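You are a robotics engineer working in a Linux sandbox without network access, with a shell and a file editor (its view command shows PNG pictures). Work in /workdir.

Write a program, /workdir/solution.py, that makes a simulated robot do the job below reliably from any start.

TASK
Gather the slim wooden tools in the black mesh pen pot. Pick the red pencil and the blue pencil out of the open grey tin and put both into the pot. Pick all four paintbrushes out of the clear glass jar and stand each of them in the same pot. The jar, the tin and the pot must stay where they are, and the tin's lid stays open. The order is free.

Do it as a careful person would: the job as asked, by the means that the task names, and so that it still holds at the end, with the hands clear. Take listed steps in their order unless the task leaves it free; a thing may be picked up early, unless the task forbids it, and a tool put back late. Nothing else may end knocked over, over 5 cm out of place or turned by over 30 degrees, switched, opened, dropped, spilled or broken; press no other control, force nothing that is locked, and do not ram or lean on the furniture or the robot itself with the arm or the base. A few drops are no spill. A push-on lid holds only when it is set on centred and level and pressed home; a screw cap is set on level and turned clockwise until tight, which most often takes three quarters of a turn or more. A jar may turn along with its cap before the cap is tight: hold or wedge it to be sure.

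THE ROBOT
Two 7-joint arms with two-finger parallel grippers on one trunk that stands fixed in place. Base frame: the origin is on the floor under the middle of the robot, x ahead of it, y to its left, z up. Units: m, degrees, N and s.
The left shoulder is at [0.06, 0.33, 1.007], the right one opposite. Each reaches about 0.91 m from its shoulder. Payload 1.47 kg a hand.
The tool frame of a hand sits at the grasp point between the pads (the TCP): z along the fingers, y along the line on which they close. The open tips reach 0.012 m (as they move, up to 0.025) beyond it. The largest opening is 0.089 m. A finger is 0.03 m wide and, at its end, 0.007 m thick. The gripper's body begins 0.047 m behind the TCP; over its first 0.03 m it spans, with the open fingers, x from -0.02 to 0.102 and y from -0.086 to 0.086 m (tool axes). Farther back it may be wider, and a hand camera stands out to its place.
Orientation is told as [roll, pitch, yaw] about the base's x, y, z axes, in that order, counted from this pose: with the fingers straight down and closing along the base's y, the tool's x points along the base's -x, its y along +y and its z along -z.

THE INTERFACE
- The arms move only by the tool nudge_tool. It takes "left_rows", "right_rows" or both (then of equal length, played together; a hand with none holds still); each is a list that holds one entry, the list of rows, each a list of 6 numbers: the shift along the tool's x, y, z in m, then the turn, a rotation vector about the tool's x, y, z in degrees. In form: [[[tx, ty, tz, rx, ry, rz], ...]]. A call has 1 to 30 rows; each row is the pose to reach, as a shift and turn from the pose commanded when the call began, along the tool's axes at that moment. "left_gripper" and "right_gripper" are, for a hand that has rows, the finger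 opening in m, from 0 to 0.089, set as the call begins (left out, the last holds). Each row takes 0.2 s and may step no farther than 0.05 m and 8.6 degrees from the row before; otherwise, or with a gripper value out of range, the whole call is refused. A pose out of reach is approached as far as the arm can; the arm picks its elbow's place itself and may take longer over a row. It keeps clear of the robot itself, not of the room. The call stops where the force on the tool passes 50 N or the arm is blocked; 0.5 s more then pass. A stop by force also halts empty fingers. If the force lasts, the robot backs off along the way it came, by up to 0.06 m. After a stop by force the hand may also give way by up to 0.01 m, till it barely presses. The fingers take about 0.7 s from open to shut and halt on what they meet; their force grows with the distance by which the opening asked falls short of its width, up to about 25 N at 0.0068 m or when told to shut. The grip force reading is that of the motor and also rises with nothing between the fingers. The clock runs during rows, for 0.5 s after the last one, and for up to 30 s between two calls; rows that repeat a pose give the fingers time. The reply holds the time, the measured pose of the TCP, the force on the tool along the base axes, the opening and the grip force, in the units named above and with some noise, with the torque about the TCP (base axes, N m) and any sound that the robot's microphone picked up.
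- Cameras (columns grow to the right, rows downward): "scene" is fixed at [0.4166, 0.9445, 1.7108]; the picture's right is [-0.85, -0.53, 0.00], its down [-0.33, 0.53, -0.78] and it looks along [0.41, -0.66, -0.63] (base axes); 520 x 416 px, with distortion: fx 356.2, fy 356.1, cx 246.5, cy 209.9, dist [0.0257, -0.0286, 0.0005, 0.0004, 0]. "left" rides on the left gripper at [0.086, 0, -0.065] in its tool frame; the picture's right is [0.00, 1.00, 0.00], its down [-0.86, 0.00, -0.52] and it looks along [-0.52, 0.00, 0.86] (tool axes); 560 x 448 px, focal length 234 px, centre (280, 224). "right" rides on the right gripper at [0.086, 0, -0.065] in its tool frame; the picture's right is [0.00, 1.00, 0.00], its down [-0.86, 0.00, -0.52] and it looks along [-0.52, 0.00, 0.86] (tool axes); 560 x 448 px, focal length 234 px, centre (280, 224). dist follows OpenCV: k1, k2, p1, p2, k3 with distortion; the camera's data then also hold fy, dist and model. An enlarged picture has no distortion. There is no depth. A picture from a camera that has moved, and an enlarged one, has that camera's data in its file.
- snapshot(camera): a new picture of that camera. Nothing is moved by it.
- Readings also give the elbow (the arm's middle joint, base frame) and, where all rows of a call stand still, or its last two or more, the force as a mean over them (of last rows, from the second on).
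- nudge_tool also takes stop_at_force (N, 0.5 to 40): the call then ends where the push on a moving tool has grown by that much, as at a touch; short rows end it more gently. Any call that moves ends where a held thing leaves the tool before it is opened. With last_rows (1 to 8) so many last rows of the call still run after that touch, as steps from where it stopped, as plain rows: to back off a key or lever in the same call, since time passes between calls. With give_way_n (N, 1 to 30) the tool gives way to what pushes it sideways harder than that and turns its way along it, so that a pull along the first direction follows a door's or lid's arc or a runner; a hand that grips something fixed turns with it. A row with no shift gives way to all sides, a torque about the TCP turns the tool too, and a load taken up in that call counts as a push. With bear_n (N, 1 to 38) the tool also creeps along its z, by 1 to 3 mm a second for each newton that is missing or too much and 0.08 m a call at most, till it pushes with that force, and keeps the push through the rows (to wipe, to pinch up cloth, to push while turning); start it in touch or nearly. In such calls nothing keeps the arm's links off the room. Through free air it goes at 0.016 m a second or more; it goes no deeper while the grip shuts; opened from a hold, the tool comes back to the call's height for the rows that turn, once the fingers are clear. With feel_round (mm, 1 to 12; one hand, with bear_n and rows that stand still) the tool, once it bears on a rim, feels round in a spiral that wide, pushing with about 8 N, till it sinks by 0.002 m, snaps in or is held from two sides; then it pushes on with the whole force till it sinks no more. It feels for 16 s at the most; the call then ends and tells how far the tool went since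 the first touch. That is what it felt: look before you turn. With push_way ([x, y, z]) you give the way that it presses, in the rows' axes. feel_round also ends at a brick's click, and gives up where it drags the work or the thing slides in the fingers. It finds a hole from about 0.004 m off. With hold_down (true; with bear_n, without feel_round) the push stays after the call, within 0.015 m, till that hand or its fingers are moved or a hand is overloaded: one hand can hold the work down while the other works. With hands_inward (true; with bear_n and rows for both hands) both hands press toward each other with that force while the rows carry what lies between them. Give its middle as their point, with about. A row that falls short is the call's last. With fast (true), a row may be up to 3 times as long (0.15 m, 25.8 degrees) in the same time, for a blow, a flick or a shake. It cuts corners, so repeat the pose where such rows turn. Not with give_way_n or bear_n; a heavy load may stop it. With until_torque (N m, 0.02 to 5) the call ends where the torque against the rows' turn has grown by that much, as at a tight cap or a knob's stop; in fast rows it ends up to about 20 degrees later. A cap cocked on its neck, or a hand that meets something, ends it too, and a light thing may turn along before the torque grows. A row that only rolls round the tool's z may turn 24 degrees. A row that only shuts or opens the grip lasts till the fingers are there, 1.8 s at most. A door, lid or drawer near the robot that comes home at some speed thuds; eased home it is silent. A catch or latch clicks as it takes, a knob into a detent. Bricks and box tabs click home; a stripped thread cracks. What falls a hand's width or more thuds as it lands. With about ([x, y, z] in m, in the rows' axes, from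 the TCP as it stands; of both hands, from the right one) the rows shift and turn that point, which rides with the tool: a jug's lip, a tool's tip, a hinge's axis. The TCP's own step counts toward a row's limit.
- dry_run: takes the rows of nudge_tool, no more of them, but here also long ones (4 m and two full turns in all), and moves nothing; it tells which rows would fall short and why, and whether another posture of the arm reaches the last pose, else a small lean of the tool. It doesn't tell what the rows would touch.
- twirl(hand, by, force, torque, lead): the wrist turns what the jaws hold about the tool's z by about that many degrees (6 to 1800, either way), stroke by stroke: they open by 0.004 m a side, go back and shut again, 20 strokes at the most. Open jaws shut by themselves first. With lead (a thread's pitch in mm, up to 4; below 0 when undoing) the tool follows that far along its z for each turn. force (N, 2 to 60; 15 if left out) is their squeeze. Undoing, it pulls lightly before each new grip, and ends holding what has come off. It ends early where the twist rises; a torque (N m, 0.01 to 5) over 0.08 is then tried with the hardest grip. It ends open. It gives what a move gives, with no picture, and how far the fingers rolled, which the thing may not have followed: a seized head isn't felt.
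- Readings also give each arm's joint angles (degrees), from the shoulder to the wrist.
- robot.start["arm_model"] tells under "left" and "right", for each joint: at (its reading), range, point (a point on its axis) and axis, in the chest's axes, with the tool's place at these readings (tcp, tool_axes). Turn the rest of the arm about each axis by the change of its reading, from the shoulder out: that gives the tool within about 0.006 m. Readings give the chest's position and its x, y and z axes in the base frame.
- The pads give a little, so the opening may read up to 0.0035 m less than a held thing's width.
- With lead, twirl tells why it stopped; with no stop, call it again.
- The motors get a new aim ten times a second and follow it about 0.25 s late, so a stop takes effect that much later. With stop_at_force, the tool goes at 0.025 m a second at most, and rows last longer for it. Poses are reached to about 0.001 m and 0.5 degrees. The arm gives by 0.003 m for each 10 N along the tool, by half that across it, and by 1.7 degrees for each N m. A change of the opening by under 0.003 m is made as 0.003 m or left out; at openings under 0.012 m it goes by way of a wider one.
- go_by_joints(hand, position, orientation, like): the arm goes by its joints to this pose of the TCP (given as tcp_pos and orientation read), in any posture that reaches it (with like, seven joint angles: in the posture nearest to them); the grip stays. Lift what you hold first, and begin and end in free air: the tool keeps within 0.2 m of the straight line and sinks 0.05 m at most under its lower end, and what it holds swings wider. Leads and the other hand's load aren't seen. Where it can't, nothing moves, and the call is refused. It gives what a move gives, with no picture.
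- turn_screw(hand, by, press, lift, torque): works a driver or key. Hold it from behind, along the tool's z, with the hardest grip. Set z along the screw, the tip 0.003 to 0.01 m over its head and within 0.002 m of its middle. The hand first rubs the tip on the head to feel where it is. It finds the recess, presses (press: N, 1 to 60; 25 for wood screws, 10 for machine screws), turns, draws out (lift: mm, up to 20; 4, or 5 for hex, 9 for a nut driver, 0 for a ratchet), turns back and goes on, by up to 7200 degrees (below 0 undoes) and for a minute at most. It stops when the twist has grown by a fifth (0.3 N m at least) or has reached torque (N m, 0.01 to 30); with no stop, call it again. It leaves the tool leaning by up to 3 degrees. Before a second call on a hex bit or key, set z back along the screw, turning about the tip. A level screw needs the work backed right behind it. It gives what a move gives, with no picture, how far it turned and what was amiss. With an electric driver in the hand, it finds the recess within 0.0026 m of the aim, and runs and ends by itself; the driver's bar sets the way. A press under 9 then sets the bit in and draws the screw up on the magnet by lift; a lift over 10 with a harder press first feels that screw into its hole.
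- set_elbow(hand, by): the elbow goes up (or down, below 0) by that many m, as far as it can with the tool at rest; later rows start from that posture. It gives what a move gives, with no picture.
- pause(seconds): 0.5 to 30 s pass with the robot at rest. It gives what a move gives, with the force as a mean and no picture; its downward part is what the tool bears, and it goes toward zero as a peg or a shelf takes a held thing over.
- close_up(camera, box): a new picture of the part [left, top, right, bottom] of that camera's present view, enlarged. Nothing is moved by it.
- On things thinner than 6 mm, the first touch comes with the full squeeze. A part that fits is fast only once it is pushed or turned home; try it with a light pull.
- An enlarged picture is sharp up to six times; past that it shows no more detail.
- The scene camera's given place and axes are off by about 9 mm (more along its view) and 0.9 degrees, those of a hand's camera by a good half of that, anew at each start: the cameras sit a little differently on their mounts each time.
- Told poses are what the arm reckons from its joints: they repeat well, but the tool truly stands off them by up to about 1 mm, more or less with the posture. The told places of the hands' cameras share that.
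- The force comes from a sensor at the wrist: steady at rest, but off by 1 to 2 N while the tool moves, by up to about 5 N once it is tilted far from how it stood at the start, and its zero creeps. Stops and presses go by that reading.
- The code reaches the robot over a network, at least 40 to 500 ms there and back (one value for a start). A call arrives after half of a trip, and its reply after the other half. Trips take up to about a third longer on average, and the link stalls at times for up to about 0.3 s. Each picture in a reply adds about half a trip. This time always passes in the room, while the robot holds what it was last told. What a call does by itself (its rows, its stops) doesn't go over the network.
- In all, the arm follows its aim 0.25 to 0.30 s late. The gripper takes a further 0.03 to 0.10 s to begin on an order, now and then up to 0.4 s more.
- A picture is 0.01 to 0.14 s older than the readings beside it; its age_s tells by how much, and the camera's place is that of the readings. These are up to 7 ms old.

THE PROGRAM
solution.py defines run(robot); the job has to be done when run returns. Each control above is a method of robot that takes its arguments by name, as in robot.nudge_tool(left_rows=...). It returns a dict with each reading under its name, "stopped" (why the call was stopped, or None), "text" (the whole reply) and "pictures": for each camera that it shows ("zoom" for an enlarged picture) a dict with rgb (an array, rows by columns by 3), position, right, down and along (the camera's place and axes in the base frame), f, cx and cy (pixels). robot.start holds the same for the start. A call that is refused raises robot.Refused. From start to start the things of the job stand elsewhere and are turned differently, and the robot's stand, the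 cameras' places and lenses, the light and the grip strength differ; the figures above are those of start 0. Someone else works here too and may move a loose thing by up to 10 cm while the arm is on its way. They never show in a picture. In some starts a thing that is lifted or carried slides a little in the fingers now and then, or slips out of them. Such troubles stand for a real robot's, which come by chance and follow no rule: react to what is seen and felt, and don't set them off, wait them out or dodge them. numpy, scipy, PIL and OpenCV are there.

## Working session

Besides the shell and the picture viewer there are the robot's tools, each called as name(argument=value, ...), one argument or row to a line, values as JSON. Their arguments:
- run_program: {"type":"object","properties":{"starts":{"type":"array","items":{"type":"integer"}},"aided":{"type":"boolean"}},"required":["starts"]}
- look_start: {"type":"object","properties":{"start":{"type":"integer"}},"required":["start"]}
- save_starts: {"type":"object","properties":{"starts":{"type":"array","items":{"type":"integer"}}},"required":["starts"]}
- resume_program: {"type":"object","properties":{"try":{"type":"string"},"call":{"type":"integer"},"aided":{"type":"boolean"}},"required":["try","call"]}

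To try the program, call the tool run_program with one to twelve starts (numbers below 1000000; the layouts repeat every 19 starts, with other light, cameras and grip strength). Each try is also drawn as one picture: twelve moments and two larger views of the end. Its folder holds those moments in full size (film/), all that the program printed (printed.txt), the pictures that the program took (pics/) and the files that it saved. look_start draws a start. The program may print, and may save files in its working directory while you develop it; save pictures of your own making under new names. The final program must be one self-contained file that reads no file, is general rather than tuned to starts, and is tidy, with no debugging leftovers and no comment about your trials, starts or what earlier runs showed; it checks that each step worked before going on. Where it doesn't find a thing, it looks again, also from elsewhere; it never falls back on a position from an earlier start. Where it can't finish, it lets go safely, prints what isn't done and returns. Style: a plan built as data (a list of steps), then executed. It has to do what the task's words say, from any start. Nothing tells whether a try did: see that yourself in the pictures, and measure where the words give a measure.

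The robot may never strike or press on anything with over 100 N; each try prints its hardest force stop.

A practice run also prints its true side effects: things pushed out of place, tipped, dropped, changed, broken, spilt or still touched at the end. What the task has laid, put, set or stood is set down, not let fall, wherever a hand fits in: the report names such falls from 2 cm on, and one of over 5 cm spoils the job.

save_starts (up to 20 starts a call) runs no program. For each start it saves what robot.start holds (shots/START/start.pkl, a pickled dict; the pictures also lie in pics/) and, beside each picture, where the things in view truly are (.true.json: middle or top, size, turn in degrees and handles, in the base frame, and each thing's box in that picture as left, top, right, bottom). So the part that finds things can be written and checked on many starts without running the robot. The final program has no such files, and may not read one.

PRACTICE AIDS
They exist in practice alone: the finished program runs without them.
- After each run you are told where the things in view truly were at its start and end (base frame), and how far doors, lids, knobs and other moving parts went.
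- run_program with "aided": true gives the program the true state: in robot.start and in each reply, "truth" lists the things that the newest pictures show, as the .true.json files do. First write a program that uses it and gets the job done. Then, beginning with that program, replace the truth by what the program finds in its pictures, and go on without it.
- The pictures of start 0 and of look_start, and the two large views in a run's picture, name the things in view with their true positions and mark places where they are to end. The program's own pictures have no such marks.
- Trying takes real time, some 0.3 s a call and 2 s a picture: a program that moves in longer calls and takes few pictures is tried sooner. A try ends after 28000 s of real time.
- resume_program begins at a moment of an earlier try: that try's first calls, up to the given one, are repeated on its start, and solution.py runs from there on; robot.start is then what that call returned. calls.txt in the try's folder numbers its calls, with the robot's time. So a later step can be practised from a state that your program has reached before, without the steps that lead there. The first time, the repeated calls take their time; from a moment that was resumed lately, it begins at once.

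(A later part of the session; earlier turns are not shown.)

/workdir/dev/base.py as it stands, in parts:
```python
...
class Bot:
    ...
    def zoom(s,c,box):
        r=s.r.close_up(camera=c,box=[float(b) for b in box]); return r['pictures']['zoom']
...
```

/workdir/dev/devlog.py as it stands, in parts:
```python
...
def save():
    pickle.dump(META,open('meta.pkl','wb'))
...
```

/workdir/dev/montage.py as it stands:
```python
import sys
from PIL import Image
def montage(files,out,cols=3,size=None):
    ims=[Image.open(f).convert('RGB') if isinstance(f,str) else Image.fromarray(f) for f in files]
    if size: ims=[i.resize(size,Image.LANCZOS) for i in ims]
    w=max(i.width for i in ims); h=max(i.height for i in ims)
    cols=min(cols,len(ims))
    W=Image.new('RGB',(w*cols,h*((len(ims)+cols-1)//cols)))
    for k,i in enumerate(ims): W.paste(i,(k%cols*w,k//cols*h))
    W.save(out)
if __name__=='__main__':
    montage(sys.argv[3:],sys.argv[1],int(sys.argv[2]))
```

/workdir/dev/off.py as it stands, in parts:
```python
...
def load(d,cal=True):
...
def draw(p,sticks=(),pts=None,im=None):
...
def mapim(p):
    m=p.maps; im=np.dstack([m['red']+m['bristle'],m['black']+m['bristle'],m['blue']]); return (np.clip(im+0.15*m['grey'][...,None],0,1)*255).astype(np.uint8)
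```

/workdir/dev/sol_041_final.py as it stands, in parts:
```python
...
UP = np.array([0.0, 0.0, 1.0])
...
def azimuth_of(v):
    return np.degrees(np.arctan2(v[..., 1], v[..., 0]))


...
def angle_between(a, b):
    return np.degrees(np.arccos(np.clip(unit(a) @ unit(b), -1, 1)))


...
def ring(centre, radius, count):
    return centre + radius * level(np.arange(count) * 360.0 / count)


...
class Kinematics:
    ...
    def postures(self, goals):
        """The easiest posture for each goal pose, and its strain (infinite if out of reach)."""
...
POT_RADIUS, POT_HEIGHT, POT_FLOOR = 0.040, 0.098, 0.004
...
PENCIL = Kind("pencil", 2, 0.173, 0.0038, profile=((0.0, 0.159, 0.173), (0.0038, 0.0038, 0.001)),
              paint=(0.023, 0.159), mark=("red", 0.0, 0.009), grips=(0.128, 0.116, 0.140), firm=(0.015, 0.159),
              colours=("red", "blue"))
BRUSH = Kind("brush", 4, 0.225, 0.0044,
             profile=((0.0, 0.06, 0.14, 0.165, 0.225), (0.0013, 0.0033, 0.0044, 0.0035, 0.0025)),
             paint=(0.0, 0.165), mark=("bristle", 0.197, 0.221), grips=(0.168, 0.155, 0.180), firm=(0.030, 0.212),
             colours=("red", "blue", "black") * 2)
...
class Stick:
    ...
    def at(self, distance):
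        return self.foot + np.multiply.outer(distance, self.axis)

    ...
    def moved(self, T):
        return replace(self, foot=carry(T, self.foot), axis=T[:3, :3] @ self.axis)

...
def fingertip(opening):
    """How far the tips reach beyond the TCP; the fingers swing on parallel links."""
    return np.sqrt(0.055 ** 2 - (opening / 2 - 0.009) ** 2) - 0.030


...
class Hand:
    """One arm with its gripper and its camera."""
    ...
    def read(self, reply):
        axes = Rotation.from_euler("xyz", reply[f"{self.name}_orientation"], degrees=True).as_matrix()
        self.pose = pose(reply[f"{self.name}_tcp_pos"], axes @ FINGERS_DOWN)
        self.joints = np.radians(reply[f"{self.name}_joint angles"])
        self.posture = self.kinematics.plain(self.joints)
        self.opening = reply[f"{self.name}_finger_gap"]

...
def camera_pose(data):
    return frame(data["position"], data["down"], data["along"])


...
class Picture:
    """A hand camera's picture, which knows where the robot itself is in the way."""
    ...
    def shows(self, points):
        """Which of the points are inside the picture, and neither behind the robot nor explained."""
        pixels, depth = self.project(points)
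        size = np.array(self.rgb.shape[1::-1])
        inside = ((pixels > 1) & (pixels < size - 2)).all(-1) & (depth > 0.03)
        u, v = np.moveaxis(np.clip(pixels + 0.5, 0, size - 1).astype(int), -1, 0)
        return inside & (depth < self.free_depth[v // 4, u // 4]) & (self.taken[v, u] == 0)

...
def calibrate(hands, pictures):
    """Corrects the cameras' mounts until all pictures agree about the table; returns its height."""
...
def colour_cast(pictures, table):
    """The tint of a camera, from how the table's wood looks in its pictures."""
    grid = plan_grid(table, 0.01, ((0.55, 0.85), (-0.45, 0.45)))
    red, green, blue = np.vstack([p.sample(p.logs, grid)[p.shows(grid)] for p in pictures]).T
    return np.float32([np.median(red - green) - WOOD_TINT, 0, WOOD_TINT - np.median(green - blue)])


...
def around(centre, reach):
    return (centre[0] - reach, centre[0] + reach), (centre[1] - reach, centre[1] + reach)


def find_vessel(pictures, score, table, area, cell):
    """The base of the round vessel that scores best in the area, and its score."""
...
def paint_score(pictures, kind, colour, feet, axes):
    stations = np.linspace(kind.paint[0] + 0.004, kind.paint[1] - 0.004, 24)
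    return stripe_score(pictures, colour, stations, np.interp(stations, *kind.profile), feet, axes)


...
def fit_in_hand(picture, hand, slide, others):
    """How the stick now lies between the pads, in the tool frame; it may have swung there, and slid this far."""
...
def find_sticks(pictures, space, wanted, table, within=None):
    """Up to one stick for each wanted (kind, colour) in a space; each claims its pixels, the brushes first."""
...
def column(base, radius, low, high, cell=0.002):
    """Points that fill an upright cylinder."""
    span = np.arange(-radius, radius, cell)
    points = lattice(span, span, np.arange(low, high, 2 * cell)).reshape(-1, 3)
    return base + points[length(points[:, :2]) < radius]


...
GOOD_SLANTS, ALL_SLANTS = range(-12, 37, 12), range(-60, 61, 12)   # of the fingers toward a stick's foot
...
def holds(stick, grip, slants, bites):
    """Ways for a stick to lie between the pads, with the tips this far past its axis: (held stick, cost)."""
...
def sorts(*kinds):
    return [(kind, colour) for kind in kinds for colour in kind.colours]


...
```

```bash
cd /workdir && cat src/20_world.py; sed -n 1,400p src/30_hand.py
```

```text
# ---------------------------------------------------------------- the things and the room they take

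POT_RADIUS, POT_HEIGHT, POT_FLOOR = 0.040, 0.098, 0.004
JAR_RADIUS, JAR_HEIGHT = 0.032, 0.150
TIN_DEPTH, TIN_WIDTH, TIN_HEIGHT, TIN_FLOOR = 0.129, 0.189, 0.054, 0.002
LID_ANGLE, LID_DEPTH, LID_WIDTH, LID_THICKNESS = 105.0, 0.134, 0.193, 0.011
TALLEST = 0.250


@dataclass(frozen=True)
class Kind:
    """A sort of tool. Distances run from its foot, the end that goes down into the pot."""
    name: str
    count: int
    length: float
    radius: float
    profile: tuple   # distances, and the radii there
    paint: tuple     # where the painted shaft begins and ends
    mark: tuple      # the material that tells its ends apart, and where that begins and ends
    grips: tuple     # good places to hold it
    firm: tuple      # between where it can be held at all
    colours: tuple   # each as often as it may occur


PENCIL = Kind("pencil", 2, 0.173, 0.0038, profile=((0.0, 0.159, 0.173), (0.0038, 0.0038, 0.001)),
              paint=(0.023, 0.159), mark=("red", 0.0, 0.009), grips=(0.128, 0.116, 0.140), firm=(0.015, 0.159),
              colours=("red", "blue"))
BRUSH = Kind("brush", 4, 0.225, 0.0044,
             profile=((0.0, 0.06, 0.14, 0.165, 0.225), (0.0013, 0.0033, 0.0044, 0.0035, 0.0025)),
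             paint=(0.0, 0.165), mark=("bristle", 0.197, 0.221), grips=(0.168, 0.155, 0.180), firm=(0.030, 0.212),
             colours=("red", "blue", "black") * 2)


@dataclass(frozen=True, eq=False)
class Stick:
    kind: Kind
    colour: str
    foot: np.ndarray
    axis: np.ndarray
    score: float = 0.0

    def at(self, distance):
        return self.foot + np.multiply.outer(distance, self.axis)

    @property
    def top(self):
        return self.at(self.kind.length)

    @property
    def middle(self):
        return self.at(self.kind.length / 2)

    @property
    def name(self):
        return f"{self.colour} {self.kind.name}"

    def moved(self, T):
        return replace(self, foot=carry(T, self.foot), axis=T[:3, :3] @ self.axis)

    def balls(self):
        along = line(0.0, self.kind.length, 0.006)
        return np.column_stack([self.at(along), np.interp(along, *self.kind.profile)])

    def distance(self, points):
        """From the points to its surface."""
        along = np.clip((points - self.foot) @ self.axis, 0, self.kind.length)
        return length(points - self.at(along)) - np.interp(along, *self.kind.profile)

    def stands_in(self, base, radius, height):
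        """Whether it reaches from low inside this vessel up through its mouth."""
        ends = sorted([self.foot, self.top], key=lambda end: end[2])
        low, way = ends[0] - base, unit(ends[1] - ends[0])
        if way[2] < 0.5 or low[2] > height / 2:
            return False
        return max(length(low[:2]), length((low + way * (height - low[2]) / way[2])[:2])) < radius + 0.008


def balls(centres, radius):
    centres = np.reshape(centres, (-1, 3))
    return np.column_stack([centres, np.full(len(centres), radius)])


def lattice(xs, ys, zs):
    return np.stack(np.meshgrid(xs, ys, zs, indexing="ij"), -1)


def fingertip(opening):
    """How far the tips reach beyond the TCP; the fingers swing on parallel links."""
    return np.sqrt(0.055 ** 2 - (opening / 2 - 0.009) ** 2) - 0.030


def hand_balls(opening):
    """The gripper as balls in its tool frame."""
    y, z = opening / 2, fingertip(opening)
    knuckle = [[0, y + 0.014, z - 0.050], [0, y + 0.027, z - 0.062], [0, y + 0.045, z - 0.068], [0, 0.046, -0.075]]
    half = np.vstack([
        balls(lattice(np.linspace(-0.0125, 0.0125, 5), [y + 0.0035], z - np.linspace(0.0035, 0.0375, 7)), 0.0035),
        balls(lattice([-0.004, 0.004], [y + 0.0085], z - np.linspace(0.015, 0.040, 4)), 0.005),
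        balls(lattice([-0.008, 0, 0.008], [y + 0.009], [z - 0.046, z - 0.060]), 0.007),
        *[balls(line(a, b, 0.007), 0.007) for a, b in zip(knuckle, knuckle[1:])],
        balls(lattice([-0.011, 0.003, 0.017], [0.008, 0.025, 0.041], [-0.056]), 0.011),
        balls(lattice([0.002], [0.008, 0.027], [-0.075]), 0.027),
        balls(lattice([0.0], [0.018], [-0.100, -0.125]), 0.037),
        balls([0, 0.045, -0.163], 0.012)])
    middle = np.vstack([
        balls([[-0.042, 0, -0.090], [-0.042, 0, -0.107], [0.089, 0, -0.080]], 0.021),
        balls(line([0.035, 0, -0.120], [0.075, 0, -0.093], 0.016), 0.010),
        balls(line([0, 0, -0.160], [0, 0, -0.270], 0.03), 0.042)])
    return np.vstack([half, half * [1, -1, 1, 1], middle])


def placed(poses, shape):
    """The balls of a shape at each of the poses."""
    poses = np.asarray(poses)
    centres = shape[:, :3] @ poses[:, :3, :3].transpose(0, 2, 1) + poses[:, None, :3, 3]
    return np.concatenate([centres, np.broadcast_to(shape[:, 3:], centres.shape[:2] + (1,))], 2)


def arm_balls(kinematics, postures):
    """Upper arm, forearm and wrist as balls for each posture."""
    points = kinematics.forward(postures)[1]
    shoulder, elbow, wrist, flange = (points[:, None, i] for i in (0, 3, 4, 6))
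    t = np.linspace(0, 1, 6)[:, None]
    centres = np.concatenate([shoulder + t * (elbow - shoulder), elbow + t * (wrist - elbow), (wrist + flange) / 2], 1)
    radii = np.r_[np.full(7, 0.080), np.full(5, 0.065), 0.040]
    return np.concatenate([centres, np.broadcast_to(radii[:, None], centres.shape[:2] + (1,))], 2)


def box_distance(offsets, half):
    beyond = np.abs(offsets) - half
    return length(np.maximum(beyond, 0)) + np.minimum(beyond.max(-1), 0)


def tube_distance(points, base, radius, height, wall):
    out = length(points[..., :2] - base[:2]) - radius + wall / 2
    return box_distance(np.stack([out, points[..., 2] - base[2] - height / 2], -1), [wall / 2, height / 2])


def lid_pose(tin):
    """The middle of the lid's open side: z runs up the lid, x toward its back."""
    hinge = pose([TIN_DEPTH / 2, 0, TIN_HEIGHT], turn([0, 1, 0], LID_ANGLE - 90))
    return tin @ hinge @ pose([-0.0075, 0, LID_DEPTH / 2], np.eye(3))


def walls_distance(points, depth, width, height):
    """From points to a rectangle of thin walls that reach this far up and down from it."""
    outline = box_distance(points[..., :2], [depth / 2, width / 2])
    return box_distance(np.stack([outline, points[..., 2]], -1), [0.001, height])


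def tin_distance(points, tin):
    on_lid = carry(np.linalg.inv(lid_pose(tin)), points)[..., ::-1] - LID_THICKNESS / 2 * UP
    plate = box_distance(on_lid - LID_THICKNESS / 2 * UP, [LID_DEPTH / 2, LID_WIDTH / 2, 0.001])
    lips = walls_distance(on_lid, LID_DEPTH + 0.002, LID_WIDTH, LID_THICKNESS / 2)
    walls = walls_distance(carry(np.linalg.inv(tin), points), TIN_DEPTH + 0.003, TIN_WIDTH + 0.003, TIN_HEIGHT + 0.001)
    return np.minimum(walls, np.minimum(plate, lips))


@dataclass
class World:
    """What is known to stand on the table. The tin's x axis points to its hinge."""
    table: float = None
    pot: np.ndarray = None
    jar: np.ndarray = None
    tin: np.ndarray = None
    sticks: tuple = ()

    def room(self, shapes, table=True):
        """The least free distance around each set of balls."""
        points, gaps = shapes[..., :3], [np.ones(shapes.shape[:-1])]
        if table:
            gaps.append(points[..., 2] - self.table)
        if self.pot is not None:
            gaps.append(tube_distance(points, self.pot, POT_RADIUS, POT_HEIGHT, 0.003))
        if self.jar is not None:
            gaps.append(tube_distance(points, self.jar, JAR_RADIUS, JAR_HEIGHT, 0.003))
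        if self.tin is not None:
            gaps.append(tin_distance(points, self.tin))
        gaps += [stick.distance(points) for stick in self.sticks]
        return (np.min(gaps, 0) - shapes[..., 3]).min(-1)

    def near(self, point, reach):
        """The part of the world that comes within this reach of a point."""
        def within(**part):
            return World(**part).room(balls(point, 0.0), table=False) < reach
        vessels = {name: getattr(self, name) for name in ("pot", "jar", "tin") if within(**{name: getattr(self, name)})}
        return World(self.table, sticks=tuple(s for s in self.sticks if within(sticks=[s])), **vessels)

    def over_tin(self, point):
        return box_distance(carry(np.linalg.inv(self.tin), point)[:2], [TIN_DEPTH / 2, TIN_WIDTH / 2]) < 0

    def floor(self, point):
        """The height of what lies under a point."""
        return self.table + TIN_FLOOR * self.over_tin(point)

    def is_low(self, point):
        """Whether fingers have to go down to the floor to get round a stick at this point."""
        return point[2] - self.floor(point) < 0.009

    def in_tin(self, stick):
        ends = stick.at(np.array([0.006, stick.kind.length - 0.006]))
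        return all(self.over_tin(end) and self.is_low(end) for end in ends)

    def in_pot(self, stick):
        return stick.stands_in(self.pot, POT_RADIUS, POT_HEIGHT)

    def in_jar(self, stick):
        return stick.stands_in(self.jar, JAR_RADIUS, JAR_HEIGHT)

    def astray(self, stick):
        return not (self.in_pot(stick) or (self.in_tin(stick) if stick.kind is PENCIL else self.in_jar(stick)))

    def outside(self, kind):
        """The sticks of this kind that are not in the pot."""
        return [s for s in self.sticks if s.kind is kind and not self.in_pot(s)]

    def missing(self, kind):
        """Whether a tool of this kind may be unaccounted for; in a bunch, one kind can pass for the other."""
        return sum(s.kind is kind for s in self.sticks) < kind.count or len(self.sticks) < PENCIL.count + BRUSH.count

    def without(self, *gone):
        return replace(self, sticks=tuple(s for s in self.sticks if s not in gone))

    def plus(self, *new):
        return replace(self, sticks=self.sticks + new)

    @property
    def potted(self):
        return [s for s in self.sticks if self.in_pot(s)]

    def with_pot_at(self, base):
        """The pot takes along what stands in it."""
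        shift = pose(base - self.pot, np.eye(3))
        return replace(self.without(*self.potted), pot=base).plus(*[s.moved(shift) for s in self.potted])
# ---------------------------------------------------------------- moving a hand

MARGIN = 0.02
LEADS = [(0.0, 0.0), (0.03, 0.0), (0.07, 0.0), (0.03, 0.06), (0.11, 0.0), (0.07, 0.11),   # up, back
         (0.13, 0.06), (0.17, 0.0), (0.0, 0.16), (0.16, 0.14), (0.22, 0.05), (0.24, 0.15)]
UPRIGHT, UNWOUND = np.radians([[-15, 0, 0, 78, 0, 80, 0], [-15, 10, 0, 68, 0, 80, 0]])   # joint angles
WOUND_UP = np.radians(95)   # the first joint gets this far if the elbow goes round the shoulder, not over it
FELL_SHORT = "fell short"
ARM_RAISES = (8, 14, 20)   # an arm that is stretched out can still turn up about its shoulder


class Trouble(Exception):
    """A step did not go as planned."""


class Hand:
    """One arm with its gripper and its camera."""

    def __init__(self, robot, name):
        self.robot, self.name, self.other = robot, name, None
        self.side = 1 if name == "left" else -1
        self.kinematics = Kinematics(robot.start, name)
        self.rest = pointing([0.42, 0.45 * self.side, 1.17], -60 * self.side, 15)
        self.held = None       # the stick in the fingers, in the tool frame
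        self.way_back = None   # while the hand is in among the things, the pose in which it is clear of them
        self.read(robot.start)
        self.aim = self.pose
        first = robot.start["pictures"][name]
        self.mount = np.linalg.inv(self.pose) @ camera_pose(first)
        self.lens = first["f"], first["cx"], first["cy"], first["rgb"].shape[1], first["rgb"].shape[0]
        self.mount_error, self.cast = np.eye(4), np.zeros(3, np.float32)

    def read(self, reply):
        axes = Rotation.from_euler("xyz", reply[f"{self.name}_orientation"], degrees=True).as_matrix()
        self.pose = pose(reply[f"{self.name}_tcp_pos"], axes @ FINGERS_DOWN)
        self.joints = np.radians(reply[f"{self.name}_joint angles"])
        self.posture = self.kinematics.plain(self.joints)
        self.opening = reply[f"{self.name}_finger_gap"]

    @property
    def parked(self):
        return length(self.rest[:3, 3] - self.pose[:3, 3]) < 0.01

    def shape(self):
        """The gripper and what it holds, as balls in the tool frame."""
        return np.vstack([hand_balls(self.opening)] + ([self.held.balls()] if self.held else []))

    def body(self):
        """Arm, gripper and load where they are now."""
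        return np.vstack([placed([self.pose], self.shape())[0], arm_balls(self.kinematics, self.posture[None])[0]])

    def play(self, path, opening=None, **options):
        """Goes through the poses, one to a row; returns why it was stopped, if it was."""
        if opening is not None:
            options[f"{self.name}_gripper"] = float(opening)
        for first in range(0, len(path), 20):
            part = path[first:first + 20]
            options[f"{self.name}_rows"] = [[step_between(self.aim, T).tolist() for T in part]]
            reply = self.robot.nudge_tool(**options)
            options.pop(f"{self.name}_gripper", None)
            self.read(reply)
            log("play", self, reply, part[-1])
            miss = step_between(part[-1], self.pose)
            if reply["stopped"] or length(miss[:3]) > 0.005 or length(miss[3:]) > 3:
                self.aim = self.pose
                return reply["stopped"] or FELL_SHORT
            self.aim = stepped(part[-1], 0.3 * miss)
        return None

    def set_opening(self, opening):
        self.play([self.aim] * 5, opening)

    def room_from_other(self, poses, postures):
        """Free distance to the other arm at each pose."""
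        shape, other = self.shape(), self.other.body()
        own = np.concatenate([placed(poses, shape[(shape[:, 3] > 0.006) | (np.arange(len(shape)) % 4 == 0)]),
                              arm_balls(self.kinematics, postures)], 1)
        other = other[(other[:, 3] > 0.015) | (np.arange(len(other)) % 6 == 0)]
        return (length(own[:, :, None, :3] - other[:, :3]) - own[:, :, None, 3] - other[:, 3]).min((1, 2))

    def room(self, world, poses, postures):
        """Free distance around hand, load and arm at each pose."""
        hand, arm = placed(poses, self.shape()), arm_balls(self.kinematics, postures)
        return np.minimum(world.room(hand), world.room(arm[:, 7:]))

    def can_go(self, reach, goal):
        """Whether the arm gets from a planned pose to the goal in a straight line."""
        return self.kinematics.follow(reach.posture, straight([reach.pose, goal])) is not None

    def can_come(self, reach, start):
        """Whether the arm can travel to the start and gets from there to a planned pose in a straight line."""
        return self.can_go(reach, start) and np.isfinite(self.kinematics.postures([start])[1][0])

    def leads(self, world, open_air, start, posture):
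        """Straight ways from a pose up and back into the open air: (poses, postures), the shortest first."""
        shoulder = self.kinematics.shoulder
        home = unit((shoulder - start[:3, 3]) * [1, 1, 0])
        needed = min(self.room(world, [start], posture[None])[0] - 0.003, MARGIN)
        ends = [shifted(start, up * UP + back * home) for up, back in LEADS]
        ends += [pose(shoulder, turn(np.cross(UP, home), angle)) @ shifted(start, -shoulder) for angle in ARM_RAISES]
        for end in ends:
            path = straight([start, end])
            if open_air.room(placed(path[-1:], self.shape()))[0] >= MARGIN:
                postures = self.kinematics.follow(posture, path)
                if postures is not None and self.room(world, path, postures).min() >= needed:
                    yield path, postures

    def bent_leads(self, world, open_air, start, posture):
        """The leads, and after them those that begin with a step aside, out from under what overhangs the pose."""
        yield from self.leads(world, open_air, start, posture)
        needed = min(self.room(world, [start], posture[None])[0] - 0.003, MARGIN)
        asides = np.array([shifted(start, step) for step in np.vstack([ring(0 * UP, r, 12) for r in (0.04, 0.08)])])
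        for end in asides[np.argsort(-world.room(placed(asides, self.shape()), table=False))[:8]]:
            path = straight([start, end])
            postures = self.kinematics.follow(posture, path)
            if postures is not None and self.room(world, path, postures).min() >= needed:
                for rest, later in list(self.leads(world, open_air, end, postures[-1]))[::2]:
                    yield path + rest, np.vstack([postures, later])

    def route(self, world, goal, posture):
        """A clear path to the goal, or None. Where it can, it crosses above anything that may have been moved."""
        apart = min(self.room_from_other([self.aim], self.posture[None])[0] - 0.006, MARGIN)
        high = POT_HEIGHT + 0.005 if self.held else TALLEST - MARGIN
        for above, leads in ((high, self.leads), (0.0, self.leads), (0.0, self.bent_leads)):
            open_air = replace(world, table=world.table + above)
            outs, ins = (list(leads(world, open_air, *end)) for end in ((self.aim, self.posture), (goal, posture)))
            for i, j in sorted(itertools.product(range(len(outs)), range(len(ins))), key=sum):
                (rise, rising), (sink, sinking) = outs[i], ins[j]
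                swinging = line(rising[-1], sinking[-1], 0.05)
                swing = list(self.kinematics.forward(swinging)[0])
                path, postures = rise + swing + sink[::-1], np.vstack([rising, swinging, sinking[::-1]])
                if (self.room(open_air, swing, swinging).min() >= MARGIN
                        and self.room_from_other(path[::2], postures[::2]).min() >= apart):
                    return paced([self.aim] + path + [goal], *((0.02, 6.0) if self.held else (0.04, 8.0)))
        return None

    def low_route(self, world, goal, posture):
        """A path that takes the load straight to the goal and no higher than need be, or None."""
        swinging = line(self.posture, posture, 0.04)
        poses = self.kinematics.forward(swinging)[0]
        middles = (poses @ np.r_[self.held.middle, 1])[:, :3]
        track = np.linspace(middles[0], middles[-1], len(poses)) * [1, 1, 0]
        poses[:, :3, 3] += track - middles
        open_air, shapes = replace(world, table=world.table + POT_HEIGHT - 0.01), placed(poses, self.shape())
        heights = world.table + np.arange(0.45, 0.1, -0.01)
        clear = np.cumprod([open_air.room(shapes + [0, 0, height, 0]) >= MARGIN for height in heights[1:]], 0)
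        least = heights[clear.sum(0)]
        least[[0, -1]] = np.maximum(least[[0, -1]], middles[[0, -1], 2])
        way = np.linspace(0, length(track[-1] - track[0]) + 0.03 * length(posture - self.posture), len(poses))
        poses[:, 2, 3] += (least - np.abs(way[:, None] - way)).max(1)   # it climbs and sinks on slopes of one in one
        rise, sink = [self.aim] + straight([self.aim, poses[0]]), straight([poses[-1], goal])
        path = rise + list(poses[1:]) + sink
        seeds = np.pad(swinging, ((len(rise) - 1, len(sink)), (0, 0)), "edge")
        postures, reached = self.kinematics.solve(np.array(path), seeds, 12)
        room, apart = self.room(world, path, postures), self.room_from_other(path[::2], postures[::2])
        if (reached.all() and postures[:, 5].min() > 0.15 and apart.min() >= min(apart[0] - 0.006, MARGIN)
                and room.min() >= min(room[0], room[-1], MARGIN) - 0.004):
            return paced(path, 0.02, 6.0)
        return None

    def raise_elbow(self):
        """The elbow sags as the arm moves; the plans count on its being up."""
        (easy,), _ = self.kinematics.postures([self.pose])
        wanted, now = self.kinematics.forward(np.array([easy, self.posture]))[1][:, 3, 2]
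        if wanted - now > 0.015:
            reply = self.robot.set_elbow(hand=self.name, by=float(wanted - now))
            self.read(reply)
            log("play", self, reply, self.aim)

    def unwind(self, world):
        """Turns the shoulder back into the middle of its range, with the upper arm upright so that the hand stays."""
        upright, goal = self.kinematics.forward(np.array([UPRIGHT, UNWOUND]))[0]
        path = self.route(world, upright, UPRIGHT)
        if path and not self.play(path + [upright]):
            self.raise_elbow()
            angles = Rotation.from_matrix(goal[:3, :3] @ FINGERS_DOWN).as_euler("xyz", degrees=True)
            with contextlib.suppress(self.robot.Refused):   # a wound-up arm can still work
                reply = self.robot.go_by_joints(hand=self.name, position=goal[:3, 3].tolist(),
                                                orientation=angles.tolist(), like=np.degrees(UNWOUND).tolist())
                self.read(reply)
                log("unwound", self, reply, goal)
                self.aim = self.pose

    def try_travel(self, world, goal, may_unwind=True):
        """Goes to the goal if there is a clear way; tells whether it got there."""
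        self.raise_elbow()
        (posture,), (strain,) = self.kinematics.postures([goal])
        if not np.isfinite(strain):
            return False
        path = (self.held and self.low_route(world, goal, posture)) or self.route(world, goal, posture)
        if not path:
            return False
        stopped = self.play(path + [goal])
        if stopped not in (None, FELL_SHORT):
            raise Trouble(f"the {self.name} hand did not get there ({stopped})")
        self.raise_elbow()
        if may_unwind and not self.held and abs(self.joints[0]) > WOUND_UP:
            self.unwind(world)
            return self.try_travel(world, goal, False)
        return not stopped

    def travel(self, world, goal):
        if not self.try_travel(world, goal):
            log("noroute", self, world, goal)
            raise Trouble(f"there is no clear way for the {self.name} hand")

    def go_straight(self, goal, shift=0.02, **options):
        stopped = self.play(straight([self.aim, goal], shift) + [goal], **options)
        if stopped:
            raise Trouble(f"the {self.name} hand did not get there ({stopped})")

    def touch(self, goal):
        """Feels its way toward the goal and stays where it first meets something; tells whether it did."""
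        stopped = self.play(straight([self.aim, goal], 0.0007), stop_at_force=3)
        self.aim = self.pose
        return bool(stopped)

    def back_out(self):
        goal, self.way_back = self.way_back, None
        if goal is not None:
            self.play(straight([self.aim, goal], 0.015), stop_at_force=10)

    @property
    def camera(self):
        return self.pose @ self.mount @ self.mount_error

    def faces(self, target):
        """Whether the target is well inside the camera's view."""
        return angle_between(target - self.camera[:3, 3], self.camera[:3, 2]) < 35

    def camera_at(self, target, azimuth, elevation, distance, spin):
        """The tool pose from which the camera sees the target clear of the fingers."""
        sight = level(azimuth) * np.cos(np.radians(elevation)) - UP * np.sin(np.radians(elevation))
        axes = pointing(target, azimuth, 90 - elevation, spin)[:3, :3] @ turn([0, 1, 0], 18)
        return pose(target - distance * sight - axes @ self.mount[:3, 3], axes)

    def go_and_see(self, world, target, azimuth, elevation, distance):
        """Takes the camera as near to this view of the target as it can; tells whether it did."""
        changes = list(itertools.product((0, -15, 15, -30, 30), (0, 12, 24), (0, 0.06), range(-135, 181, 45)))
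        goals = np.array([self.camera_at(target, azimuth + a, elevation + e, distance + d, spin)
                          for a, e, d, spin in changes])
        postures, strain = self.kinematics.postures(goals)
        apart = self.room_from_other(goals, postures)
        cost = (strain + np.abs(changes)[:, :3] @ [0.1, 0.1, 15] + 0.3 * length(postures - self.posture)
                + 40 * lack(apart, 0.1))
        cost[np.minimum(self.room(world, goals, postures), apart) < 0.03] = np.inf
        return any(self.try_travel(world, goals[i]) for i in np.argsort(cost)[:12] if np.isfinite(cost[i]))

    def picture(self, points=None):
        """A new picture, enlarged to the part that shows the points if any are given."""
        if points is None:
            return Picture(self.robot.snapshot(camera=self.name)["pictures"][self.name], self, 0.4)
        f, cx, cy, width, height = self.lens
        seen = carry(np.linalg.inv(self.camera), points)
        pixels = f * seen[:, :2] / np.maximum(seen[:, 2:], 0.01) + [cx, cy]
        size = np.array([width, height])
        half = size / 2 * np.clip(1.1 * (np.ptp(pixels, axis=0) / size).max(), 0.2, 1)
        centre = np.clip((pixels.min(0) + pixels.max(0)) / 2, half, size - half)
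        box = np.r_[centre - half, centre + half].round().tolist()
        enlarged = self.robot.close_up(camera=self.name, box=box)["pictures"]["zoom"]
        return Picture(enlarged, self, max(seen[:, 2].mean(), 0.1))


def paced(path, shift, angle):
    """The path in evenly spread rows no longer than this, without its first pose."""
    steps = [step_between(A, B) for A, B in zip(path, path[1:])]
    marks = np.cumsum([0] + [max(length(s[:3]) / shift, length(s[3:]) / angle, 1e-6) for s in steps])
    rows = []
    for mark in np.linspace(0, marks[-1], int(np.ceil(marks[-1])) + 1)[1:]:
        i = min(np.searchsorted(marks, mark), len(steps)) - 1
        rows.append(stepped(path[i], steps[i] * (mark - marks[i]) / (marks[i + 1] - marks[i])))
    return rows
```

save_starts(
  starts=[161],
)

```text
shots/161: start.pkl, pics/000_scene.true.json, pics/000_right.true.json, pics/000_left.true.json
```

```bash
cd /workdir && cat dev/off.py; cat dev/t_ld.py; ls runs/041_start161/pics | grep png | head -30 | paste - - - - - -; ls runs/041_start161/pics | grep -v zoom | wc -l
```

```text
import glob,pickle,time,sys,json,os,types
sys.path.insert(0,'/workdir/dev')
for f in sorted(glob.glob('/workdir/src/*.py')): exec(compile(open(f).read(),f,'exec'))
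from montage import montage
np.set_printoptions(precision=4,suppress=True,linewidth=170)
LAST={}
STATS=[]
def log(what,*a):
    LAST[what]=a
    if what=='fit': STATS.append(a)
def note(*a): pass
class FH:
    def __init__(s,n): s.name=n; s.mount_error=np.eye(4)
def mkpic(p,hands):
    P=Picture.__new__(Picture); P.rgb=p['rgb']; P.hand=hands[p['hand']]; P.told=p['told']; P.f=p['f']; P.centre=p['centre']; P.robot=p['robot']; P.tag=p['tag']; P.taken=np.zeros(P.rgb.shape[:2],np.uint8); P.range=p.get('range',0.4 if p['tag']=='survey' else 0.35); P.tool=p['tool']; P.opening=p['opening']; return P
def load(d,cal=True):
    data=pickle.load(open(d+'/data.pkl','rb'))
    hands={n:FH(n) for n in('left','right')}
    pics=[mkpic(p,hands) for p in data['pics']]
    tr={}
    for t in data['truth']+data['truth2']:
        c=t.get('centre',t.get('top'))
        tr.setdefault(t['name'],set()).add(tuple(c[:2]) if t['name']=='pen pot' else tuple(c))
    tr={k:np.array(sorted(v)) for k,v in tr.items()}
    table=None
    if cal:
        f=d+'/cal.pkl'
        if not os.path.exists(f):
            table=calibrate(list(hands.values()),[p for p in pics if p.tag=='survey'])
            pickle.dump((table,{n:h.mount_error for n,h in hands.items()}),open(f,'wb'))
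        table,m=pickle.load(open(f,'rb'))
        for n in m: hands[n].mount_error=m[n]
        for n,h in hands.items(): h.cast=colour_cast([p for p in pics if p.tag=='survey' and p.hand is h],table)
    return hands,pics,tr,table
DIRS=['runs/004_start0']+sorted(glob.glob('runs/005_start*'),key=lambda s:int(s.split('start')[1]))

def draw(p,sticks=(),pts=None,im=None):
    im=p.rgb.copy() if im is None else im
    for s in sticks:
        col={'red':(255,0,255),'blue':(0,255,255),'black':(255,255,0)}[s.colour]
        uv=p.project(s.at(np.array([0,s.kind.paint[0],s.kind.paint[1],s.kind.length])))[0]
        uv=np.clip(uv,-2000,2000)
        cv2.line(im,tuple((uv[0]*16).astype(int)),tuple((uv[3]*16).astype(int)),col,1,cv2.LINE_AA,4)
        for q in uv: cv2.circle(im,tuple((q*16).astype(int)),40,col,1,cv2.LINE_AA,4)
    if pts is not None:
        for q in p.project(pts)[0].reshape(-1,2):
            if 0<=q[0]<im.shape[1]-1 and 0<=q[1]<im.shape[0]-1: im[int(q[1]+.5),int(q[0]+.5)]=(0,255,0)
    return im
def mapim(p):
    m=p.maps; im=np.dstack([m['red']+m['bristle'],m['black']+m['bristle'],m['blue']]); return (np.clip(im+0.15*m['grey'][...,None],0,1)*255).astype(np.uint8)
exec(open('/workdir/dev/rl.py').read())
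ims=[]
for a in sys.argv[1:]:
    d,pic=a.split(':'); r=Run('runs/'+d); e=[e for e in r.events if e['what']=='load' and e['pic']==int(pic)][0]
    p=r.pic(e['pic']-2); im=p.rgb.copy(); s=st(e['found'][0]).moved(e['pose'])
    for dd,c in((0,(0,255,0)),(s.kind.paint[1],(255,255,0)),(s.kind.length,(0,255,0))):
        u=p.project(s.at(dd)[None])[0][0]; cv2.circle(im,(int(u[0]),int(u[1])),3,c,1)
    ims.append(im[:,110:450])
Image.fromarray(np.hstack(ims)).save('/workdir/dev/m.png')
000_left.png	000_right.png	000_scene.png	004_left.png	006_left.png	009_left.png
011_left.png	015_left.png	019_right.png	021_right.png	024_right.png	026_right.png
030_right.png	036_zoom.png	038_zoom.png	042_zoom.png	043_zoom.png	047_zoom.png
049_zoom.png	053_zoom.png	054_zoom.png	061_zoom.png	064_zoom.png	065_zoom.png
068_zoom.png	070_zoom.png	085_zoom.png	087_zoom.png	091_zoom.png	092_zoom.png
26
```

```bash
cd /workdir && cat > dev/t_161.py <<'EOF'
exec(open('/workdir/dev/off.py').read())
from PIL import Image
class R: pass
r=R(); r.start=pickle.load(open('shots/161/start.pkl','rb'))
L,Rh=Hand(r,'left'),Hand(r,'right'); L.other,Rh.other=Rh,L
D='runs/041_start161/pics/'
def data(n):
    f=glob.glob(D+'%03d_*.png'%n)[0]; d=json.load(open(f[:-3]+'json')); d['rgb']=np.array(Image.open(f).convert('RGB'))
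    for k in('position','right','down','along'): d[k]=np.array(d[k])
    return d
def setpose(h,d,opening=None):
    h.pose=camera_pose(d)@np.linalg.inv(h.mount); h.posture=h.kinematics.postures([h.pose])[0][0]
    if opening is not None: h.opening=opening
def park(h): h.pose=h.rest; h.posture=h.kinematics.postures([h.pose])[0][0]
pics=[]
for h,ns in((L,(4,6,9,11,15)),(Rh,(19,21,24,26,30))):
    park(h.other)
    for n in ns:
        d=data(n); setpose(h,d); pics.append(Picture(d,h,0.4))
table=calibrate((L,Rh),pics)
for h in (L,Rh): h.cast=colour_cast([p for p in pics if p.hand is h],table)
print(table)
def mm(v): return np.round(1000*np.asarray(v,float)).astype(int).tolist()
def sdesc(s): return '%s %.2f foot%s mid%s lean %.0f to %.0f'%(s.name,s.score,mm(s.foot),mm(s.middle),angle_between(s.axis,UP),azimuth_of(s.axis))
def hdesc(h):
    grip=-h.foot[0]/h.axis[0]; return 'grip %.1f slant %.1f way %d depth %.1f'%(1000*grip,-np.degrees(np.arcsin(h.axis[2])),np.sign(h.axis[0]),1000*(fingertip(0.008)-h.at(grip)[2]))
if __name__=='__main__':
  for f in sorted(glob.glob(D+'*zoom.json')):
    n=int(os.path.basename(f)[:3]); d=data(n)
    h=L if d['position'][1]>-0.1 else Rh
    p=Picture(d,h,0.35); p.robot=p.robot[:1]
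    pot0=np.array([.575,-.18,table])
    if p.shows(ring(pot0+UP*POT_HEIGHT,0.04,8)).all():
        b,c=find_vessel([p],pot_score,table,around(pot0,0.03),0.002)
        print(n,mm(d['position']),mm(b),'%.2f'%c)
EOF
python3 dev/t_161.py
```

```text
0.8010142504136455
47 [521, -398, 1168] [575, -179, 801] 0.76
49 [382, -297, 1167] [573, -179, 801] 0.74
53 [354, -126, 1168] [574, -179, 801] 0.72
54 [530, 157, 1163] [575, -179, 801] 0.83
85 [600, -404, 1168] [575, -179, 801] 0.71
87 [433, -356, 1168] [574, -179, 801] 0.78
91 [350, -204, 1168] [574, -179, 801] 0.73
92 [530, 156, 1164] [575, -180, 801] 0.77
109 [667, -225, 1085] [575, -180, 801] 0.24
111 [523, -182, 1085] [572, -178, 801] 0.57
114 [548, -54, 1109] [575, -165, 801] 0.42
135 [530, 157, 1163] [576, -180, 801] 0.79
136 [608, -197, 1181] [573, -208, 801] 0.19
138 [530, 157, 1163] [576, -180, 801] 0.78
139 [597, -192, 1141] [587, -204, 801] 0.21
144 [530, 157, 1163] [576, -180, 801] 0.46
145 [576, -181, 1035] [574, -178, 801] 0.22
151 [600, -403, 1168] [575, -180, 801] 0.69
153 [434, -354, 1168] [574, -179, 801] 0.75
156 [350, -203, 1168] [573, -179, 801] 0.66
157 [530, 157, 1163] [576, -180, 801] 0.71
180 [347, -430, 1163] [575, -178, 801] 0.72
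181 [658, -143, 1171] [554, -179, 801] 0.19
183 [347, -430, 1163] [575, -177, 801] 0.69
184 [654, -139, 1137] [584, -171, 801] 0.17
189 [347, -430, 1163] [575, -178, 801] 0.65
190 [640, -128, 1031] [565, -174, 801] 0.32
194 [633, 38, 1168] [575, -178, 801] 0.52
196 [462, 14, 1168] [575, -179, 801] 0.42
200 [356, -123, 1167] [575, -169, 801] 0.65
201 [347, -430, 1163] [576, -179, 801] 0.62
228 [531, 156, 1164] [575, -179, 801] 0.70
231 [531, 156, 1164] [575, -179, 801] 0.68
236 [531, 156, 1164] [576, -180, 801] 0.64
237 [500, -160, 945] [576, -180, 801] 0.17
243 [522, -398, 1168] [575, -179, 801] 0.74
245 [382, -296, 1168] [575, -179, 801] 0.59
247 [355, -125, 1168] [575, -180, 801] 0.53
248 [531, 156, 1164] [574, -179, 801] 0.68
269 [531, 156, 1164] [574, -179, 801] 0.67
270 [629, -224, 1231] [600, -155, 801] 0.22
272 [531, 156, 1164] [574, -179, 801] 0.68
273 [627, -223, 1193] [597, -157, 801] 0.22
278 [531, 156, 1164] [576, -180, 801] 0.62
279 [620, -221, 1097] [573, -178, 801] 0.26
287 [522, -400, 1167] [575, -178, 801] 0.67
290 [382, -298, 1167] [572, -180, 801] 0.63
292 [355, -126, 1167] [574, -179, 801] 0.55
294 [531, 156, 1164] [575, -179, 801] 0.64
297 [601, -425, 1167] [576, -180, 801] 0.49
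316 [531, 156, 1164] [575, -179, 801] 0.65
319 [531, 156, 1164] [575, -179, 801] 0.63
325 [531, 156, 1164] [575, -180, 801] 0.49
332 [522, -399, 1167] [575, -178, 801] 0.65
334 [382, -297, 1167] [572, -179, 801] 0.59
336 [355, -125, 1167] [574, -179, 801] 0.45
337 [531, 156, 1164] [575, -178, 801] 0.51
341 [602, -424, 1168] [576, -181, 801] 0.46
357 [531, 156, 1164] [575, -178, 801] 0.47
358 [640, -204, 1231] [585, -174, 801] 0.23
360 [531, 156, 1164] [575, -179, 801] 0.49
361 [637, -201, 1194] [591, -178, 801] 0.27
365 [531, 156, 1164] [575, -180, 801] 0.48
366 [624, -192, 1083] [576, -178, 801] 0.23
369 [553, 46, 1169] [575, -178, 801] 0.40
371 [400, -35, 1166] [575, -178, 801] 0.33
373 [349, -202, 1166] [560, -174, 801] 0.45
374 [639, -204, 1231] [584, -172, 801] 0.23
379 [530, 157, 1162] [574, -179, 801] 0.50
380 [626, -194, 1210] [595, -181, 801] 0.21
383 [704, 6, 1167] [574, -179, 801] 0.45
385 [534, 42, 1167] [575, -178, 801] 0.34
387 [428, -6, 1166] [575, -178, 801] 0.30
388 [626, -195, 1210] [595, -182, 801] 0.22
392 [531, 156, 1162] [575, -179, 801] 0.49
393 [653, -199, 1226] [585, -177, 801] 0.28
395 [531, 156, 1162] [575, -179, 801] 0.48
396 [646, -193, 1191] [580, -177, 801] 0.25
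401 [531, 156, 1162] [576, -180, 801] 0.51
402 [628, -182, 1082] [575, -178, 801] 0.27
414 [522, -399, 1167] [574, -188, 801] 0.66
417 [382, -296, 1167] [573, -186, 801] 0.55
419 [355, -125, 1167] [574, -186, 801] 0.41
420 [530, 157, 1163] [575, -187, 801] 0.48
423 [601, -424, 1168] [575, -188, 801] 0.35
431 [673, -266, 1137] [581, -186, 801] 0.15
433 [619, -122, 1108] [573, -187, 801] 0.25
436 [634, -35, 1109] [577, -173, 801] 0.23
455 [530, 157, 1163] [575, -188, 801] 0.48
459 [530, 157, 1163] [575, -188, 801] 0.50
464 [530, 157, 1163] [575, -188, 801] 0.45
470 [519, -406, 1168] [575, -188, 801] 0.61
472 [381, -302, 1168] [572, -187, 801] 0.52
474 [356, -131, 1167] [574, -186, 801] 0.36
475 [530, 157, 1163] [575, -188, 801] 0.43
```

```bash
cd /workdir && cat > dev/t_161b.py <<'EOF'
__name__='x'
exec(open('/workdir/dev/t_161.py').read())
pot=np.array([.575,-.179,table])
def pics_of(ns):
    out=[]
    dl=[data(n) for n in ns]
    for d in dl:
        if d['position'][1]>0.1: setpose(L,d,0.022)
    for d in dl:
        h=L if d['position'][1]>0.1 else Rh
        setpose(h,d,0.022); out.append(Picture(d,h,0.35))
    return out
found=find_sticks(pics_of((332,334,336,337)),column(pot,0.11,0.03,0.22),sorts(PENCIL,BRUSH),table)
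for s in found: print(sdesc(s))
def pair(n):
    a,b=data(n),data(n+1); setpose(L,a,0.022); setpose(Rh,b,0.007)
    return Picture(a,L,0.35)
p=pair(357)
best=None
for held,c in holds(Stick(BRUSH,'red',0*UP,UP),0.168,GOOD_SLANTS,[0.010]):
    Rh.held=held; f=fit_in_hand(p,Rh,0.05,found)
    if best is None or f.score>best.score: best=f
Rh.held=best
ims=[]
for n,slide in((357,0.05),(360,0.015),(365,0.0),(379,0.05),(392,0.05),(395,0.015),(401,0.0)):
    p=pair(n); before=Rh.held; f=fit_in_hand(p,Rh,slide,found); s=f.moved(Rh.pose)
    keep=best.moved(Rh.pose)
    print(n,hdesc(f),'|',sdesc(s),'| unchanged',mm(keep.foot),'%.2f'%paint_score([p],BRUSH,'red',keep.foot[None],keep.axis[None])[0], '%.2f'%paint_score([p],BRUSH,'red',s.foot[None],s.axis[None])[0])
    Rh.held=f
    if n in(365,401): ims+= [draw(p,[s,replace(keep,colour='blue')]),mapim(p)]
Image.fromarray(np.vstack([np.hstack(ims[:2]),np.hstack(ims[2:])])).save('dev/m.png')
EOF
python3 dev/t_161b.py
```

```text
0.8010142504136455
blue brush 1.17 foot[553, -150, 806] mid[606, -183, 900] lean 34 to -32
black brush 1.03 foot[539, -170, 806] mid[587, -208, 900] lean 33 to -39
red brush 1.14 foot[541, -165, 806] mid[594, -203, 898] lean 36 to -36
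red pencil 0.94 foot[553, -152, 800] mid[596, -179, 870] lean 36 to -32
blue pencil 0.96 foot[543, -161, 811] mid[582, -187, 884] lean 33 to -34
357 grip 170.0 slant 36.2 way 1 depth 5.7 | red brush 1.21 foot[589, -161, 950] mid[614, -181, 1058] lean 17 to -38 | unchanged [589, -161, 950] 0.99 0.99
360 grip 162.0 slant 36.0 way 1 depth 5.8 | red brush 0.92 foot[587, -159, 920] mid[613, -179, 1027] lean 17 to -37 | unchanged [585, -158, 912] 0.91 0.92
365 grip 162.8 slant 35.3 way 1 depth 5.1 | red brush 0.80 foot[573, -147, 809] mid[600, -168, 916] lean 18 to -38 | unchanged [573, -146, 802] 0.75 0.80
379 grip 166.1 slant 33.5 way 1 depth 5.7 | red brush 1.00 foot[595, -230, 929] mid[614, -222, 1039] lean 10 to 23 | unchanged [600, -235, 924] 0.58 1.00
392 grip 169.0 slant 33.3 way 1 depth 5.4 | red brush 1.15 foot[585, -161, 948] mid[619, -180, 1054] lean 20 to -29 | unchanged [591, -165, 945] 0.38 1.00
395 grip 151.9 slant 31.5 way 1 depth 3.4 | red brush 0.94 foot[585, -159, 928] mid[620, -179, 1033] lean 21 to -29 | unchanged [589, -162, 909] 0.44 0.93
401 grip 152.0 slant 21.0 way 1 depth 15.4 | red brush 0.90 foot[541, -135, 840] mid[591, -162, 937] lean 31 to -29 | unchanged [574, -153, 800] 0.33 0.88
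```

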